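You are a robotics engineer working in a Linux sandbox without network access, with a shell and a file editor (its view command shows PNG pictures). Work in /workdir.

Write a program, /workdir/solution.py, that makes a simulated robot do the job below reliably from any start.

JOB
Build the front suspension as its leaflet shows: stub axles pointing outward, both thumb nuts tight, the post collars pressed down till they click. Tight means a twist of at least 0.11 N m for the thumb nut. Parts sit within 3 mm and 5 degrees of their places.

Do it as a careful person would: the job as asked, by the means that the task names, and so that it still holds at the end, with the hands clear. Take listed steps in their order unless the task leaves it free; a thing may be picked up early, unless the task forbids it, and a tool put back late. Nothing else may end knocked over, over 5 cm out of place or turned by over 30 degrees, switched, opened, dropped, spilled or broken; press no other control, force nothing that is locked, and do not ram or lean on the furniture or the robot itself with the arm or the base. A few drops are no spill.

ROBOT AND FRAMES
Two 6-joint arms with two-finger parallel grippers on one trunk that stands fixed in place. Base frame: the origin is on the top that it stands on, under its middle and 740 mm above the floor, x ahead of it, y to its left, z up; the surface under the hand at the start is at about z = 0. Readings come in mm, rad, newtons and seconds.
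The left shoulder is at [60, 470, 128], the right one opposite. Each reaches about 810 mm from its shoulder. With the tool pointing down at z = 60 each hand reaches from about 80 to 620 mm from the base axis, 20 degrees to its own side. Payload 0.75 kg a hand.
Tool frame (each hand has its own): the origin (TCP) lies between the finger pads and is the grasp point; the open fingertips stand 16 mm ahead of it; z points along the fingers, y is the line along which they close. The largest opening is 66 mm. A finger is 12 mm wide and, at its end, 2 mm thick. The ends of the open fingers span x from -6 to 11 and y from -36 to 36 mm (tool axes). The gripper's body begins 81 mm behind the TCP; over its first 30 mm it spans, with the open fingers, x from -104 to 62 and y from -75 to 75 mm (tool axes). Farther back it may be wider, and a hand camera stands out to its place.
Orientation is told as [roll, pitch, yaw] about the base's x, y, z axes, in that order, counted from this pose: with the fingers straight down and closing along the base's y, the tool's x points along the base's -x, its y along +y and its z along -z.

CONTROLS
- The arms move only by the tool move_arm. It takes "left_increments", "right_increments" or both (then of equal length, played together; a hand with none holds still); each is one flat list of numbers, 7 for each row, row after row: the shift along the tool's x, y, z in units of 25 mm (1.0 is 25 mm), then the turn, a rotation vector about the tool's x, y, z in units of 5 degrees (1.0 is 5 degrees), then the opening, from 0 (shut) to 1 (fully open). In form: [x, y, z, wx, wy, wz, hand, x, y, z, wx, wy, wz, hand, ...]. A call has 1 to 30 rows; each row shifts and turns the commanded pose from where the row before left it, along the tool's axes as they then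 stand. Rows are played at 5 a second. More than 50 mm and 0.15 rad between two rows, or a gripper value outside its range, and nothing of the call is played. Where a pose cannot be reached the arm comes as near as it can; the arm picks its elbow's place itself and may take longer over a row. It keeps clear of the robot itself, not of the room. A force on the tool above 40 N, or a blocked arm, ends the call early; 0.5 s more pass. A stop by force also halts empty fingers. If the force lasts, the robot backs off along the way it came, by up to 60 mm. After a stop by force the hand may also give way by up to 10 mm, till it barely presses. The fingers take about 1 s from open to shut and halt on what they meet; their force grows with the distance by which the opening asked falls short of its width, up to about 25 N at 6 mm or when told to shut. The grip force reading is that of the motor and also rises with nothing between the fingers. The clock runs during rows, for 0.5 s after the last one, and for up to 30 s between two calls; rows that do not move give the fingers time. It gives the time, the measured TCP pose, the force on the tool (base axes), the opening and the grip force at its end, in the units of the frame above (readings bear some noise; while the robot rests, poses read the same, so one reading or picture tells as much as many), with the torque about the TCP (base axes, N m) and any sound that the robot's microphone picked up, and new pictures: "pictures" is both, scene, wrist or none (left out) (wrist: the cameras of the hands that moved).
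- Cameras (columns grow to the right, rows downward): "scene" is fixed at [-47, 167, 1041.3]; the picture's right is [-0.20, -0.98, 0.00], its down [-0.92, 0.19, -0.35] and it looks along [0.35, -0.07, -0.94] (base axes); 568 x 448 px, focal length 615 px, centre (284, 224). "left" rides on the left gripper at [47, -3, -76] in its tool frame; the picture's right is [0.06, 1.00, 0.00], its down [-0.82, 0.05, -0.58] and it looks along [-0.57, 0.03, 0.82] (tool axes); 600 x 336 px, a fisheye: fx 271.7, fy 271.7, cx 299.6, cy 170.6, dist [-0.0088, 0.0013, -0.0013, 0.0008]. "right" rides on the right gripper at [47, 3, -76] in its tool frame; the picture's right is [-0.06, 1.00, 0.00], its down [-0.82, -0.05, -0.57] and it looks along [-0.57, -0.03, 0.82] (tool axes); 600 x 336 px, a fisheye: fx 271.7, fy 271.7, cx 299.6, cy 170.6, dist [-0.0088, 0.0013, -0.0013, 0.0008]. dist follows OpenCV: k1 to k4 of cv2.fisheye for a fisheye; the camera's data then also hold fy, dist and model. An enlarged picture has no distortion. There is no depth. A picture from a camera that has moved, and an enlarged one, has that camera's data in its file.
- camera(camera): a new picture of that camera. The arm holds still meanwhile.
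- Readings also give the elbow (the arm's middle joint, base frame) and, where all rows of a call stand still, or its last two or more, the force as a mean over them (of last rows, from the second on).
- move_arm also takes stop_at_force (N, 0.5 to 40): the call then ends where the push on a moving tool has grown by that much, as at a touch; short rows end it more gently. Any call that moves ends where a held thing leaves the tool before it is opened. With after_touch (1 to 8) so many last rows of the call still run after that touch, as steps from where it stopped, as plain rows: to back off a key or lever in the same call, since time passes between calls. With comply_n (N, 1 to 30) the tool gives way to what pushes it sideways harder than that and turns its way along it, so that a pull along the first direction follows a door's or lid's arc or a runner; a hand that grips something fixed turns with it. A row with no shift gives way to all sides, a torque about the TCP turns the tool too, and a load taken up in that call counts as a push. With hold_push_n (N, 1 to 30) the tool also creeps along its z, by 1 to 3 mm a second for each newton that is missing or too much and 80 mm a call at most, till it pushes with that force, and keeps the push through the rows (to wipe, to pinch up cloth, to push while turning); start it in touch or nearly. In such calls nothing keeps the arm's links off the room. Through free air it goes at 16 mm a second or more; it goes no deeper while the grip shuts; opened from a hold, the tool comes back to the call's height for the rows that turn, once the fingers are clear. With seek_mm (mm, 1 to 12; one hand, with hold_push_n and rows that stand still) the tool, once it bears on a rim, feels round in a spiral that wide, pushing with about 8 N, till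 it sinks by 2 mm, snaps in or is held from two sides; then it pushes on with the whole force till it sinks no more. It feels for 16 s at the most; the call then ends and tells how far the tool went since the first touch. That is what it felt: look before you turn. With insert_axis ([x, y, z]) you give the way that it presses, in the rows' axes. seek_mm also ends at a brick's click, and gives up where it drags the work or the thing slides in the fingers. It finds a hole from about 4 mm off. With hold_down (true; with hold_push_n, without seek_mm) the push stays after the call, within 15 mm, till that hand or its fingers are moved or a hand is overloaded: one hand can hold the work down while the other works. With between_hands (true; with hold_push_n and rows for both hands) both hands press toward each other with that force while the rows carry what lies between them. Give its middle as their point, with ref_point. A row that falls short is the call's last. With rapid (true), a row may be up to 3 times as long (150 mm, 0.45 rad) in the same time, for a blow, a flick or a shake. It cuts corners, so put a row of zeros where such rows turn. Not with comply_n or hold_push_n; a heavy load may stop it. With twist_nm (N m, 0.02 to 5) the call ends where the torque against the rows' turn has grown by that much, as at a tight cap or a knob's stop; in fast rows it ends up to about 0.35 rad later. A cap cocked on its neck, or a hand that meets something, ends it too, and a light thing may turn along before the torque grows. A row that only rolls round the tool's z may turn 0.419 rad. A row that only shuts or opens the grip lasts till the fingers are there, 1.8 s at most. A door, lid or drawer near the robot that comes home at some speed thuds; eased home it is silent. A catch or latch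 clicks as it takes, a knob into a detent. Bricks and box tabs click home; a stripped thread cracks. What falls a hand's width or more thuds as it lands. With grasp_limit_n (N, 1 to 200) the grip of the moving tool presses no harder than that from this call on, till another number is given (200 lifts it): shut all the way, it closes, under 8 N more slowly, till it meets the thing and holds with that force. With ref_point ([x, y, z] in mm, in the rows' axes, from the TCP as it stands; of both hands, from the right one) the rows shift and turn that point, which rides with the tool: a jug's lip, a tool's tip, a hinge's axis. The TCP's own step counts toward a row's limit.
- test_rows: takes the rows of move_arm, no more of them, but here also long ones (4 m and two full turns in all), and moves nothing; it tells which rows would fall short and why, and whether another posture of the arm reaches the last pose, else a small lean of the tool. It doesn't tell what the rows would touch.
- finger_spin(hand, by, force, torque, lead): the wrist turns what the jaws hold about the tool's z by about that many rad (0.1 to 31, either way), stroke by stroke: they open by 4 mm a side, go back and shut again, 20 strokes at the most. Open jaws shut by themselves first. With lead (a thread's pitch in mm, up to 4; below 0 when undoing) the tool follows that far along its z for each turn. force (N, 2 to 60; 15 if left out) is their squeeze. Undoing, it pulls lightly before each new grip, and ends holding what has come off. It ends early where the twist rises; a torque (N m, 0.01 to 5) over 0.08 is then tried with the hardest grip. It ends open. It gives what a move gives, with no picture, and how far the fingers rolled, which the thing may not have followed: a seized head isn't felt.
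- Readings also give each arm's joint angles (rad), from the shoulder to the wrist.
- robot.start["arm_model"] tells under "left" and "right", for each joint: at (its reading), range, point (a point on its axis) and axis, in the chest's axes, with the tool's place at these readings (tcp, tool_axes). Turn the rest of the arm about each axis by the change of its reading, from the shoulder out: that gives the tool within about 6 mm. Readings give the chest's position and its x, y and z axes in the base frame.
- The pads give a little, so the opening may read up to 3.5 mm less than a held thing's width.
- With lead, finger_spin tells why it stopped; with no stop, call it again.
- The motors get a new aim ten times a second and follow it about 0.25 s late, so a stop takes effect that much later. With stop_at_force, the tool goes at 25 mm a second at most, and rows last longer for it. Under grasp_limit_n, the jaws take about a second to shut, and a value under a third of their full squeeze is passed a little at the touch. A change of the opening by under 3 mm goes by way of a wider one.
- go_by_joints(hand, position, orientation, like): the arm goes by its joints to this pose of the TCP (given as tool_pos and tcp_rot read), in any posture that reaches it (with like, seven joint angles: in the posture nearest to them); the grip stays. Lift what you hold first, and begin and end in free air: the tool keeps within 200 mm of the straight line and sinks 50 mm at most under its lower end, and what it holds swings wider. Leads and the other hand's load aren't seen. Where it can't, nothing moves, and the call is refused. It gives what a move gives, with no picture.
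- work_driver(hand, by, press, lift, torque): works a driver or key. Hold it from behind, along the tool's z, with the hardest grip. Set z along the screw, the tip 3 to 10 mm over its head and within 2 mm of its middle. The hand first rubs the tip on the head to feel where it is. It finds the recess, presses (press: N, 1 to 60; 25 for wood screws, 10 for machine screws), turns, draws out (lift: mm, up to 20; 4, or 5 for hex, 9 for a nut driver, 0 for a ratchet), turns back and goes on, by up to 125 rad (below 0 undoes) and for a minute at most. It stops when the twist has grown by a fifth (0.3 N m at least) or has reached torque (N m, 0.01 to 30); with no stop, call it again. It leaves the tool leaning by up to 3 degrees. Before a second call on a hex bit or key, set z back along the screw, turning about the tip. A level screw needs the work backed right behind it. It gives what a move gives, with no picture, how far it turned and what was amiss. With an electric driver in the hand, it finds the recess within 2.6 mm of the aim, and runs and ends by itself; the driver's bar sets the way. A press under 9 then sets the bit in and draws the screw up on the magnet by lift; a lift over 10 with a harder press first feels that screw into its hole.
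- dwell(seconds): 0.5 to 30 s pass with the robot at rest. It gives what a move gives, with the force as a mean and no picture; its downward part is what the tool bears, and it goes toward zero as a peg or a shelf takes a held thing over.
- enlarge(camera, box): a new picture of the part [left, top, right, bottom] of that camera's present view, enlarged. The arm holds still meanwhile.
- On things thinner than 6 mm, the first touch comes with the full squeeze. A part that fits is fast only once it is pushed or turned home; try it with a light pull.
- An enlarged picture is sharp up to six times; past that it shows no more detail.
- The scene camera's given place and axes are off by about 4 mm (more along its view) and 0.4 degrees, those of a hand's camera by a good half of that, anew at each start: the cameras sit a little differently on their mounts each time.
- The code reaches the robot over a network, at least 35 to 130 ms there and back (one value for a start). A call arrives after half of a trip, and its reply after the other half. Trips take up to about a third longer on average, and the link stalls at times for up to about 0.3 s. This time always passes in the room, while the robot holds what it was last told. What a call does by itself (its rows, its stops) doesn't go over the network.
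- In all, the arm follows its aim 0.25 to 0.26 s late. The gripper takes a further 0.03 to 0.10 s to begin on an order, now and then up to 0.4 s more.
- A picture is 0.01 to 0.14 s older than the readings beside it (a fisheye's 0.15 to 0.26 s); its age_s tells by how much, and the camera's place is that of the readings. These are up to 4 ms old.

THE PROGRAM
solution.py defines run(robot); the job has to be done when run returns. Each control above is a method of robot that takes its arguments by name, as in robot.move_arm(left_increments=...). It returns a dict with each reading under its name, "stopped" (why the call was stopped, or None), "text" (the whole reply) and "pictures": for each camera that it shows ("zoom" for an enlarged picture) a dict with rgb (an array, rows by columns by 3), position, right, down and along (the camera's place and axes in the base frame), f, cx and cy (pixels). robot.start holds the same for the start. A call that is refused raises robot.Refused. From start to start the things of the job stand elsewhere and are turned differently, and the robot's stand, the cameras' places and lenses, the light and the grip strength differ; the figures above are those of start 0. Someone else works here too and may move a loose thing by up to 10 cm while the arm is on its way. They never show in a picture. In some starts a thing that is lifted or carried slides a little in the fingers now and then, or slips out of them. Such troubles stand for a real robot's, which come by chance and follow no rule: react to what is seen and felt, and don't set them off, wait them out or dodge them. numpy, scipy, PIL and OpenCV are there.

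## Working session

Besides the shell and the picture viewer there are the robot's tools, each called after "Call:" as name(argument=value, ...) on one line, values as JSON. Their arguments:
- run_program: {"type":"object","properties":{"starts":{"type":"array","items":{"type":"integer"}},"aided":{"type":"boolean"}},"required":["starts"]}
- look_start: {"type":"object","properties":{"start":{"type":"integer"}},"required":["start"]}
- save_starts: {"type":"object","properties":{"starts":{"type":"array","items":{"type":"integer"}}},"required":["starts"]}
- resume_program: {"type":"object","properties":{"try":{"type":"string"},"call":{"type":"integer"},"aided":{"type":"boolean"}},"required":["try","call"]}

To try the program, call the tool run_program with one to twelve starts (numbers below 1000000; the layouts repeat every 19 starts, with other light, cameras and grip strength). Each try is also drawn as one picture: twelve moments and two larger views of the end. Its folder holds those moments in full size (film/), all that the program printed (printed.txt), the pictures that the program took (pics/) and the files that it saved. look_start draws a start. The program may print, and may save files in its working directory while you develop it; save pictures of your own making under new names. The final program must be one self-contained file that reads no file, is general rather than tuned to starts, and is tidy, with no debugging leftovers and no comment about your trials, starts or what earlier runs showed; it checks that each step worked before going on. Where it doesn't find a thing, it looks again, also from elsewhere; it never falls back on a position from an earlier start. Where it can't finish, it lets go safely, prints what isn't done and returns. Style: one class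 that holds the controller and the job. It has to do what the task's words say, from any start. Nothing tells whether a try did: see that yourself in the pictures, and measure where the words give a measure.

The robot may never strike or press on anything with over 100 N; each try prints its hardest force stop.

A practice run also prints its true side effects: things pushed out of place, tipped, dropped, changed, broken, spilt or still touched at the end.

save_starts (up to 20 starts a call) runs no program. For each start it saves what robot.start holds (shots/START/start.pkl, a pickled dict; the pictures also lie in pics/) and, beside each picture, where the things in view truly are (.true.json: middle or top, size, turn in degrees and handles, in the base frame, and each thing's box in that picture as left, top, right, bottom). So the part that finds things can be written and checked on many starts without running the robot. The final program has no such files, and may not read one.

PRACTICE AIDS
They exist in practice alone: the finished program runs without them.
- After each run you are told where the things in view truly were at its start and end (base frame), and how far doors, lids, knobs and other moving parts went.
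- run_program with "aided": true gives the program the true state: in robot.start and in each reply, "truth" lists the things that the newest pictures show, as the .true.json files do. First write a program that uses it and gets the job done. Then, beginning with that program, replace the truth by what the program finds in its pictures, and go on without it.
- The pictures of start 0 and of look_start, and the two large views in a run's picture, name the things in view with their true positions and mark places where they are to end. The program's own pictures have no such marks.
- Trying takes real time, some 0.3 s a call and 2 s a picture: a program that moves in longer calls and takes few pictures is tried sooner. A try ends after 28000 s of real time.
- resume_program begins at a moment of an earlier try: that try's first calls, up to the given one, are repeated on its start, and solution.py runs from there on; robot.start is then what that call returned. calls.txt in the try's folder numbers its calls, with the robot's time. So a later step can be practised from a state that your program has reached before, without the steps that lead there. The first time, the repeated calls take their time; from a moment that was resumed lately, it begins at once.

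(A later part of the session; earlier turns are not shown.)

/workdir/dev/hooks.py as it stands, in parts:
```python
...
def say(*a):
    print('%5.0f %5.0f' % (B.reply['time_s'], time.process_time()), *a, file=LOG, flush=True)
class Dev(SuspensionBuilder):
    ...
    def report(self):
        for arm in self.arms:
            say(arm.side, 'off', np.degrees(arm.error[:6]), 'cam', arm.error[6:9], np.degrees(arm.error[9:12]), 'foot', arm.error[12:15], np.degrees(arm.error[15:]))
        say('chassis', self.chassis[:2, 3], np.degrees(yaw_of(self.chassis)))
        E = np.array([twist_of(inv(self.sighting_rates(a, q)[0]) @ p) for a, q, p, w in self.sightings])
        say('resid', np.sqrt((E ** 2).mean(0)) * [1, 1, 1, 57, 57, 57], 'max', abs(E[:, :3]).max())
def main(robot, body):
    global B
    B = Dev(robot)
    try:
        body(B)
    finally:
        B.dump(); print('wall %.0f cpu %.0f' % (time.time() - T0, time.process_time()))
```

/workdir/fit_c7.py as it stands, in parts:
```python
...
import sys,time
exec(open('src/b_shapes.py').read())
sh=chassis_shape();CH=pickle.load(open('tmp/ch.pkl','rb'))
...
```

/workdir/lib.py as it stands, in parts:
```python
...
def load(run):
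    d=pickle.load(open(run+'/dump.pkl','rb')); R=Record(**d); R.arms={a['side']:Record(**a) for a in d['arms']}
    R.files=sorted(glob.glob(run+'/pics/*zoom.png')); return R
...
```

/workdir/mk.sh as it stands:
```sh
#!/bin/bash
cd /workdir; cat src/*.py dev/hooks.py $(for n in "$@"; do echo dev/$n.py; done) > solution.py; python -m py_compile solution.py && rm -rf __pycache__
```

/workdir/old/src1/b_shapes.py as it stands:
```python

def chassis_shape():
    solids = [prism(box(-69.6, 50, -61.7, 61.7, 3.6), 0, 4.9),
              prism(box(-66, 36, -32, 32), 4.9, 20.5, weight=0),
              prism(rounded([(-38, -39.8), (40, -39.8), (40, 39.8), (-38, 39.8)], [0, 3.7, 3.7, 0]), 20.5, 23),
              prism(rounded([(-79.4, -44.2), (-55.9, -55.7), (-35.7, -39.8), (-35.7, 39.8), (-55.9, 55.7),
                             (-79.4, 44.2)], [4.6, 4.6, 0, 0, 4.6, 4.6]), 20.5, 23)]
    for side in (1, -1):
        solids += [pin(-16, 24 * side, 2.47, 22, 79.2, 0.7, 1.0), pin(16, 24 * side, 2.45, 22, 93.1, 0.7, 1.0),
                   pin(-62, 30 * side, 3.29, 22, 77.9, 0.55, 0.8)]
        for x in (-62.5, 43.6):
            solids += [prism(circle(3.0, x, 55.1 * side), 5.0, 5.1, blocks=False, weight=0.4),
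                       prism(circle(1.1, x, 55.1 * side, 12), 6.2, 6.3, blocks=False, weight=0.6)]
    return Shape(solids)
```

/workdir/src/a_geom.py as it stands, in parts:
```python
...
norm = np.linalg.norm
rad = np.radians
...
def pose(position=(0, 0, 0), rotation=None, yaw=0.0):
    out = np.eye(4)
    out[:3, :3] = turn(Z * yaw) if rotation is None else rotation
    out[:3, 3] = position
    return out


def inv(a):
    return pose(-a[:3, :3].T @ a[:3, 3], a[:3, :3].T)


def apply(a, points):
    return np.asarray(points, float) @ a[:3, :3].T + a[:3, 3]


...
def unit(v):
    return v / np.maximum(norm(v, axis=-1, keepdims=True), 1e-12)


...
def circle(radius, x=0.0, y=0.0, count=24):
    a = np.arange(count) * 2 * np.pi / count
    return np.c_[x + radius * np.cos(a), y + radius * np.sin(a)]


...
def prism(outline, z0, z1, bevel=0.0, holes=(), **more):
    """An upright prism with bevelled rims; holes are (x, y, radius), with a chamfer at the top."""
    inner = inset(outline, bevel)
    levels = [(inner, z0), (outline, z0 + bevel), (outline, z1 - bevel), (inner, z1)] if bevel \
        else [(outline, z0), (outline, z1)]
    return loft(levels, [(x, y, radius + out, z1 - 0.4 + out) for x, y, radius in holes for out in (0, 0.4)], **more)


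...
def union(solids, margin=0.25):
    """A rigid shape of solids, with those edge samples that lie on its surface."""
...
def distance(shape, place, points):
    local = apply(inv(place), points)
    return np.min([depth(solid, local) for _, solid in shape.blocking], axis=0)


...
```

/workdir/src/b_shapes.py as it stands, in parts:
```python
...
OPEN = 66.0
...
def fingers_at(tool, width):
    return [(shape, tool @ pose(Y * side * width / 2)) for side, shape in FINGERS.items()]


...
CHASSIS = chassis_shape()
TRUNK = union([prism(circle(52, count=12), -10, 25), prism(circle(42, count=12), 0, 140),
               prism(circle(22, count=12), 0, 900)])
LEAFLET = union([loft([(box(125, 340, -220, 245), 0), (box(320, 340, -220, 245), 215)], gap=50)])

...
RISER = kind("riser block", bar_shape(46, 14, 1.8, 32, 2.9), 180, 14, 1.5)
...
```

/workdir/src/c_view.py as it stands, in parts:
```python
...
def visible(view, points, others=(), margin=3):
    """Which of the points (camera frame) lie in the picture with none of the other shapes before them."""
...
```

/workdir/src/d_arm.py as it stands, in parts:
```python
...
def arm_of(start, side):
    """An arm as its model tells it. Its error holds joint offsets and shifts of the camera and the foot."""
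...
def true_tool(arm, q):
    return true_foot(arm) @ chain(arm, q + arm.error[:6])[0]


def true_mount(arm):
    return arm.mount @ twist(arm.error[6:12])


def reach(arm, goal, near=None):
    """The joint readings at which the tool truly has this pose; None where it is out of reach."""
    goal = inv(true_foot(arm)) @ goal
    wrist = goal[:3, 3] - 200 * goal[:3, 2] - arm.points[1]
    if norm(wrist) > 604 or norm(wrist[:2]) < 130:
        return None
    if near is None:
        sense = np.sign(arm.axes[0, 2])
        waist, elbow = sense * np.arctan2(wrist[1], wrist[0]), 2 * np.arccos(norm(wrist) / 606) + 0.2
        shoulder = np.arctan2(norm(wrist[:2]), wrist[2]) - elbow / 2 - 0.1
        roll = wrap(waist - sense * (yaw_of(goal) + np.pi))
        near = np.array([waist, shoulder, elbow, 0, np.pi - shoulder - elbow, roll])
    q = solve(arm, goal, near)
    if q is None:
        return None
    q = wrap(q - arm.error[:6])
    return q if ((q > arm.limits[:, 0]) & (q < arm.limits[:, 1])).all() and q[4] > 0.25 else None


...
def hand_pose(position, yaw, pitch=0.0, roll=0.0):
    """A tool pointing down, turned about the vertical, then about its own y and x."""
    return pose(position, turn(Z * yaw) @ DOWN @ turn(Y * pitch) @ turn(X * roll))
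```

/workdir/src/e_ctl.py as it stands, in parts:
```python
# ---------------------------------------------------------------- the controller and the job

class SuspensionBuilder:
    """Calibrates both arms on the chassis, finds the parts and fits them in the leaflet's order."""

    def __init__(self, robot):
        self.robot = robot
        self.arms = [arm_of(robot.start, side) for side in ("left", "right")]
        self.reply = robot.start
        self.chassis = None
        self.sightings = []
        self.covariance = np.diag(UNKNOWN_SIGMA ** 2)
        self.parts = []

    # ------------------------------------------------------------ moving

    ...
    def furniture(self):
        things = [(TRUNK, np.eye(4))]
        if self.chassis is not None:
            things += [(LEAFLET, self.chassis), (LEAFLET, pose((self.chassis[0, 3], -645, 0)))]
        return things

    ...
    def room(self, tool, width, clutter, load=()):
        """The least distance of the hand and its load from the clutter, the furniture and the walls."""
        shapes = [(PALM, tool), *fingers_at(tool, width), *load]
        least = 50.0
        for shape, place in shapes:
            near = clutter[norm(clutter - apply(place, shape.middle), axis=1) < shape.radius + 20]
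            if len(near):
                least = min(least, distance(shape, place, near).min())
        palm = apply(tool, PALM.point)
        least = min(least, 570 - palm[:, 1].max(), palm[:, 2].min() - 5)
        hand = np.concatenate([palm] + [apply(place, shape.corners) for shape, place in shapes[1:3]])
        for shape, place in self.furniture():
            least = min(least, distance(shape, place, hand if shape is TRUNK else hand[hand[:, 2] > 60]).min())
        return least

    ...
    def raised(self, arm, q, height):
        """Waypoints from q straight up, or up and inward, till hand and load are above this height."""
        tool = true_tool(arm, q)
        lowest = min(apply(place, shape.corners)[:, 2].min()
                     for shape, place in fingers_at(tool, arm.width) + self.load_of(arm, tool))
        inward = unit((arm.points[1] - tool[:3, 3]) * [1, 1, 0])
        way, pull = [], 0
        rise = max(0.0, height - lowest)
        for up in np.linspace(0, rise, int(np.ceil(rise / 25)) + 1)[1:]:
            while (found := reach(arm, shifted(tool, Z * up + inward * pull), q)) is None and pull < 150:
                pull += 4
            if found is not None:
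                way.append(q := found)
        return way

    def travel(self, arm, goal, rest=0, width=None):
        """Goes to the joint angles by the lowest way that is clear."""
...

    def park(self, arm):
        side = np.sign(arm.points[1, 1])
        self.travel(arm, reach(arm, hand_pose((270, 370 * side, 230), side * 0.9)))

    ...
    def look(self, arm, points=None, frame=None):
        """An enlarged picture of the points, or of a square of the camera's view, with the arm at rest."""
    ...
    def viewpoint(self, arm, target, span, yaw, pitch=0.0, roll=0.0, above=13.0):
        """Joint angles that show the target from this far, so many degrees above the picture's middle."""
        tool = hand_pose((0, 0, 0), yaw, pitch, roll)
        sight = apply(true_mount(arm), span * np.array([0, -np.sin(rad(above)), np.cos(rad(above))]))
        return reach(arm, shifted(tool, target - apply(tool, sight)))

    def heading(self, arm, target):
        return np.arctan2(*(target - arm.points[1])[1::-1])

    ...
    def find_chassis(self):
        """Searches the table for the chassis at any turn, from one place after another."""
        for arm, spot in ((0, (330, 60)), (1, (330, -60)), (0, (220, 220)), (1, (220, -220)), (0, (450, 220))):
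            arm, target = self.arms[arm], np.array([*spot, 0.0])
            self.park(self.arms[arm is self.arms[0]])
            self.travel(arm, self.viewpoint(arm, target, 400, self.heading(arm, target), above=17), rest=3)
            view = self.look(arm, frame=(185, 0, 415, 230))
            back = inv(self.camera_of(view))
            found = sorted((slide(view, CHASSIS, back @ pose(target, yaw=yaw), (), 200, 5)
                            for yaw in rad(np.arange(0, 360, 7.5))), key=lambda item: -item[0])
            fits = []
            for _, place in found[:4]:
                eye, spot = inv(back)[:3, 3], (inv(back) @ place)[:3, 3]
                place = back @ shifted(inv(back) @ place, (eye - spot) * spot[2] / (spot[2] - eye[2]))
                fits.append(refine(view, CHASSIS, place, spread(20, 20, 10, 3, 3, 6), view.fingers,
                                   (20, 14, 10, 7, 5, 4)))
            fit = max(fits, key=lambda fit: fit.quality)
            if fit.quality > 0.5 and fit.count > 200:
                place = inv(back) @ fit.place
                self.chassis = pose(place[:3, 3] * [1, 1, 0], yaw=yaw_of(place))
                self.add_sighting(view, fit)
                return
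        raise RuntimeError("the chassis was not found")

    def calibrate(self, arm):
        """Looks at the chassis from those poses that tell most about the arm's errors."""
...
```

View /workdir/tmp/g.png

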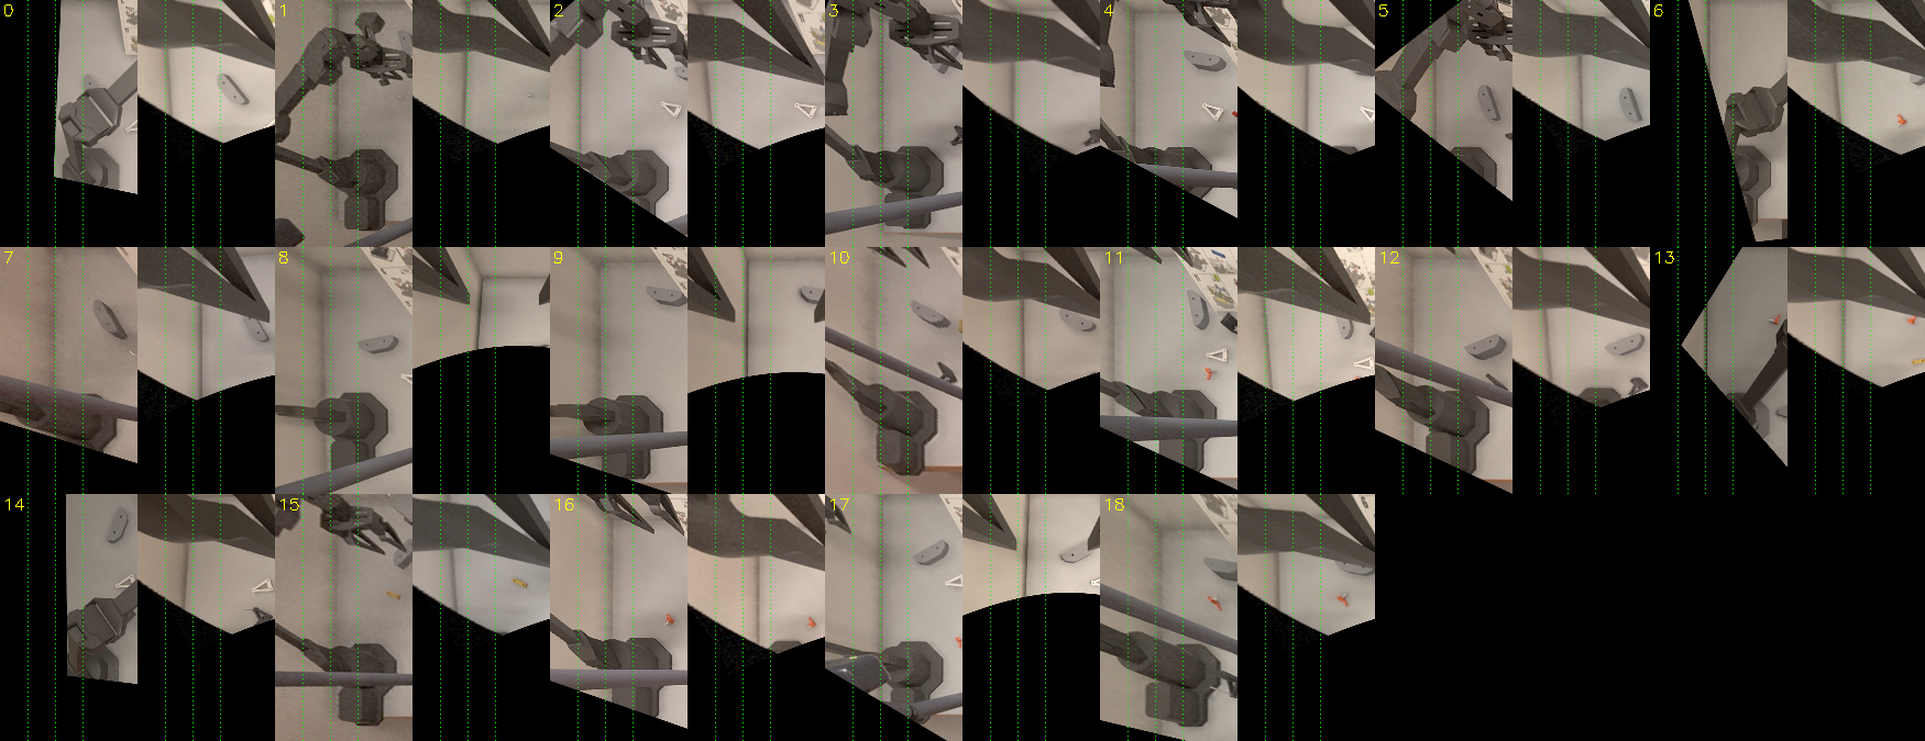

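```bash
cd /workdir; python - <<'EOF'
p='src/d_arm.py'; s=open(p).read()
s=s.replace('''    return q if ((q > arm.limits[:, 0]) & (q < arm.limits[:, 1])).all() and q[4] > 0.25 else None
''','''    inside = ((q > arm.limits[:, 0]) & (q < arm.limits[:, 1])).all() and q[4] > 0.25
    return q if inside and elbow_room(q) > 0 else None


def elbow_room(q):
    """How far the upper arm's back stays within the side of the arm's foot, where a wall may stand."""
    back = 20 * np.cos(q[1]) - 320 * np.sin(q[1])
    return FOOT_RADIUS - 3 - back * np.sin(q[0]) - 45 * abs(np.cos(q[0]))
''')
open(p,'w').write(s)
p='src/b_shapes.py'; s=open(p).read()
s=s.replace('''LEAFLET =''','''FOOT_RADIUS = 95
FOOT = union([prism(circle(FOOT_RADIUS + 8, count=12), -5, 22), prism(circle(60, count=12), 0, 150)])
LEAFLET =''')
open(p,'w').write(s)
p='src/e_ctl.py'; s=open(p).read()
s=s.replace('''        things = [(TRUNK, np.eye(4))]
''','''        things = [(TRUNK, np.eye(4))] + [(FOOT, pose(arm.points[1] * [1, 1, 0])) for arm in self.arms]
''')
s=s.replace("hand if shape is TRUNK else hand[hand[:, 2] > 60]","hand[hand[:, 2] > 60] if shape is LEAFLET else hand")
s=s.replace("570 - palm[:, 1].max()","self.arms[0].points[1, 1] + FOOT_RADIUS - np.abs(palm[:, 1]).max()")
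s=s.replace('''straight up, or up and inward,''','''straight up, or up and toward mid reach,''')
s=s.replace('''        inward = unit((arm.points[1] - tool[:3, 3]) * [1, 1, 0])
''','''        inward = (arm.points[1] - tool[:3, 3]) * [1, 1, 0]
        inward = unit(inward) * np.sign(norm(inward) - 400)
''')
s=s.replace("hand_pose((270, 370 * side, 230), side * 0.9)","hand_pose((340, 390 * side, 200), side * -0.3)")
open(p,'w').write(s)
EOF
cat > src/f_find.py <<'EOF'
    # ------------------------------------------------------------ finding the parts

    def fixtures(self, camera):
        """The chassis and the furniture in a camera's frame."""
        return [(shape, inv(camera) @ place) for shape, place in [(CHASSIS, self.chassis), *self.furniture()]]

    def outlooks(self, arm, span, yaw, cells):
        """Joint angles from which to look over the arm's side of the table, and the cells that each shows."""
        focal, centre, _ = arm.lens
        view = Record(f=focal * 0.93, centre=centre - SURVEY_FRAME[:2], size=np.array([240, 240]))
        side, clutter = np.sign(arm.points[1, 1]), self.clutter()
        for x, y in product(range(30, 600, 85), range(10, 450, 85)):
            target = np.array([x, y * side, 0.0])
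            for pitch in rad([20, 10, 0, 30, -10]):
                q = self.viewpoint(arm, target, span, self.heading(arm, target) + yaw, pitch, above=12)
                if q is not None and self.room(true_tool(arm, q), OPEN, clutter) > 25:
                    back = inv(true_tool(arm, q) @ true_mount(arm))
                    fingers = fingers_at(inv(true_mount(arm)), OPEN)
                    shown = [visible(view, apply(back, cells + [*corner, 0]), fingers) for corner in circle(40, count=5)]
                    yield arm, q, np.all(shown, 0) & (norm(apply(back, cells), axis=1) < 1.3 * span)
                    break

    def survey(self, around=None):
        """Looks over the table, from one side after another, till no part is missing."""
        cells = np.array([(x, y, 0.0) for x, y in product(range(-50, 620, 25), range(-400, 500, 25))])
        cells = cells[np.all([distance(shape, place, cells + Z * 3) > 10 for shape, place in self.fixtures(np.eye(4))], 0)]
        for span, yaw in ((370, 0.0), (300, 0.8), (300, -0.8)):
            worth = np.exp(-norm(cells - (self.chassis[:3, 3] if around is None else around), axis=1)
                           / (300 if around is None else 60))
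            choices = [choice for arm in self.arms for choice in self.outlooks(arm, span, yaw, cells)]
            while any(part.place is None for part in self.parts):
                arm, q, shown = max(choices, key=lambda c: worth @ c[2] / (3 + np.abs(c[1] - c[0].q).max()
                                                                           + (c[0] is not self.active)))
                if np.count_nonzero(worth * shown) < 4:
                    break
                worth[shown] = 0
                self.activate(arm)
                self.travel(arm, q, rest=3, width=OPEN)
                self.take_stock(self.look(arm, frame=SURVEY_FRAME))
            else:
                return

    def take_stock(self, view):
        pass

EOF
python - <<'EOF'
p='/workdir/src/e_ctl.py'; s=open(p).read()
s=s.replace('''    def park(self, arm):''','''    def activate(self, arm):
        """Clears the table's middle for this arm."""
        if arm is not self.active:
            self.park(self.arms[arm is self.arms[0]])
            self.active = arm

    def park(self, arm):''')
s=s.replace("            self.park(self.arms[arm is self.arms[0]])\n            self.travel(arm, self.viewpoint","            self.activate(arm)\n            self.travel(arm, self.viewpoint")
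s=s.replace("        self.park(self.arms[arm is self.arms[0]])\n        target, clutter","        self.activate(arm)\n        target, clutter")
s=s.replace("        self.parts = []\n","        self.parts = []\n        self.active = None\n")
s=s.replace("# ---------------------------------------------------------------- the controller and the job\n","# ---------------------------------------------------------------- the controller and the job\n\nSURVEY_FRAME = (180, 0, 420, 240)\n\n")
s=s.rstrip('\n')+'\n\n'
open(p,'w').write(s)
EOF
cat > dev/x_survey.py <<'EOF'
def body(b):
    b.find_chassis(); say('found', b.chassis[:2, 3])
    for arm in b.arms:
        b.calibrate(arm); say('cal', arm.side, len(b.views))
    b.report(); b.tag = 'survey'
    b.parts = [Record(kind=RISER, place=None)]
    old = b.outlooks
    def outlooks(arm, span, yaw, cells):
        if yaw: b.parts = []; return []
        out = list(old(arm, span, yaw, cells)); say('outlooks', len(out)); return out
    b.outlooks = outlooks
    b.take_stock = lambda v: say(v.arm.side, true_tool(v.arm, v.q)[:3, 3])
    b.survey()
def run(robot): main(robot, body)
EOF
./mk.sh x_survey; python - <<'EOF'
from lib import *
st=pickle.load(open('shots/0/start.pkl','rb'))
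for s in ('left','right'):
    a=arm_of(st,s); sg=np.sign(a.points[1,1]); q=reach(a,hand_pose((340,390*sg,200),-.3*sg)); print(np.degrees(q),elbow_room(q), a.axes[0])
print(elbow_room(rad([65.29,-22.09])),elbow_room(rad([74.6,-18.25])),elbow_room(rad([43.8,-20.6])))
EOF
```

```text
Traceback (most recent call last):
  File "<stdin>", line 1, in <module>
  File "/workdir/lib.py", line 3, in <module>
    for _f in sorted(glob.glob('/workdir/src/*.py')): exec(compile(open(_f).read(),_f,'exec'))
                                                           ~~~~~~~^^^^^^^^^^^^^^^^^^^^^^^^^^^
  File "/workdir/src/f_find.py", line 3
    def fixtures(self, camera):
IndentationError: unexpected indent
```

```bash
cd /workdir; sed -i "3s#.*#open('/workdir/tmp/all.py','w').write(_s:=''.join(open(f).read() for f in sorted(glob.glob('/workdir/src/*.py')))); exec(compile(_s,'/workdir/tmp/all.py','exec'))#" lib.py; python - <<'EOF'
from lib import *
st=pickle.load(open('shots/0/start.pkl','rb'))
for s in ('left','right'):
    a=arm_of(st,s); sg=np.sign(a.points[1,1]); q=reach(a,hand_pose((340,390*sg,200),-.3*sg)); print(np.degrees(q),elbow_room(q), a.axes[0])
print(elbow_room(rad([65.29,-22.09])),elbow_room(rad([74.6,-18.25])),elbow_room(rad([43.8,-20.6])))
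EOF
```

```text
[ 15.96 -12.47 109.    -0.    83.52  -1.28] 24.366057995631515 [ 0.  0. -1.]
[ 15.93 -12.48 109.02  -0.    83.5   -1.31] 24.390751860513667 [0. 0. 1.]
-52.967280931271425 -34.876368259535795 -31.36488909690729
```

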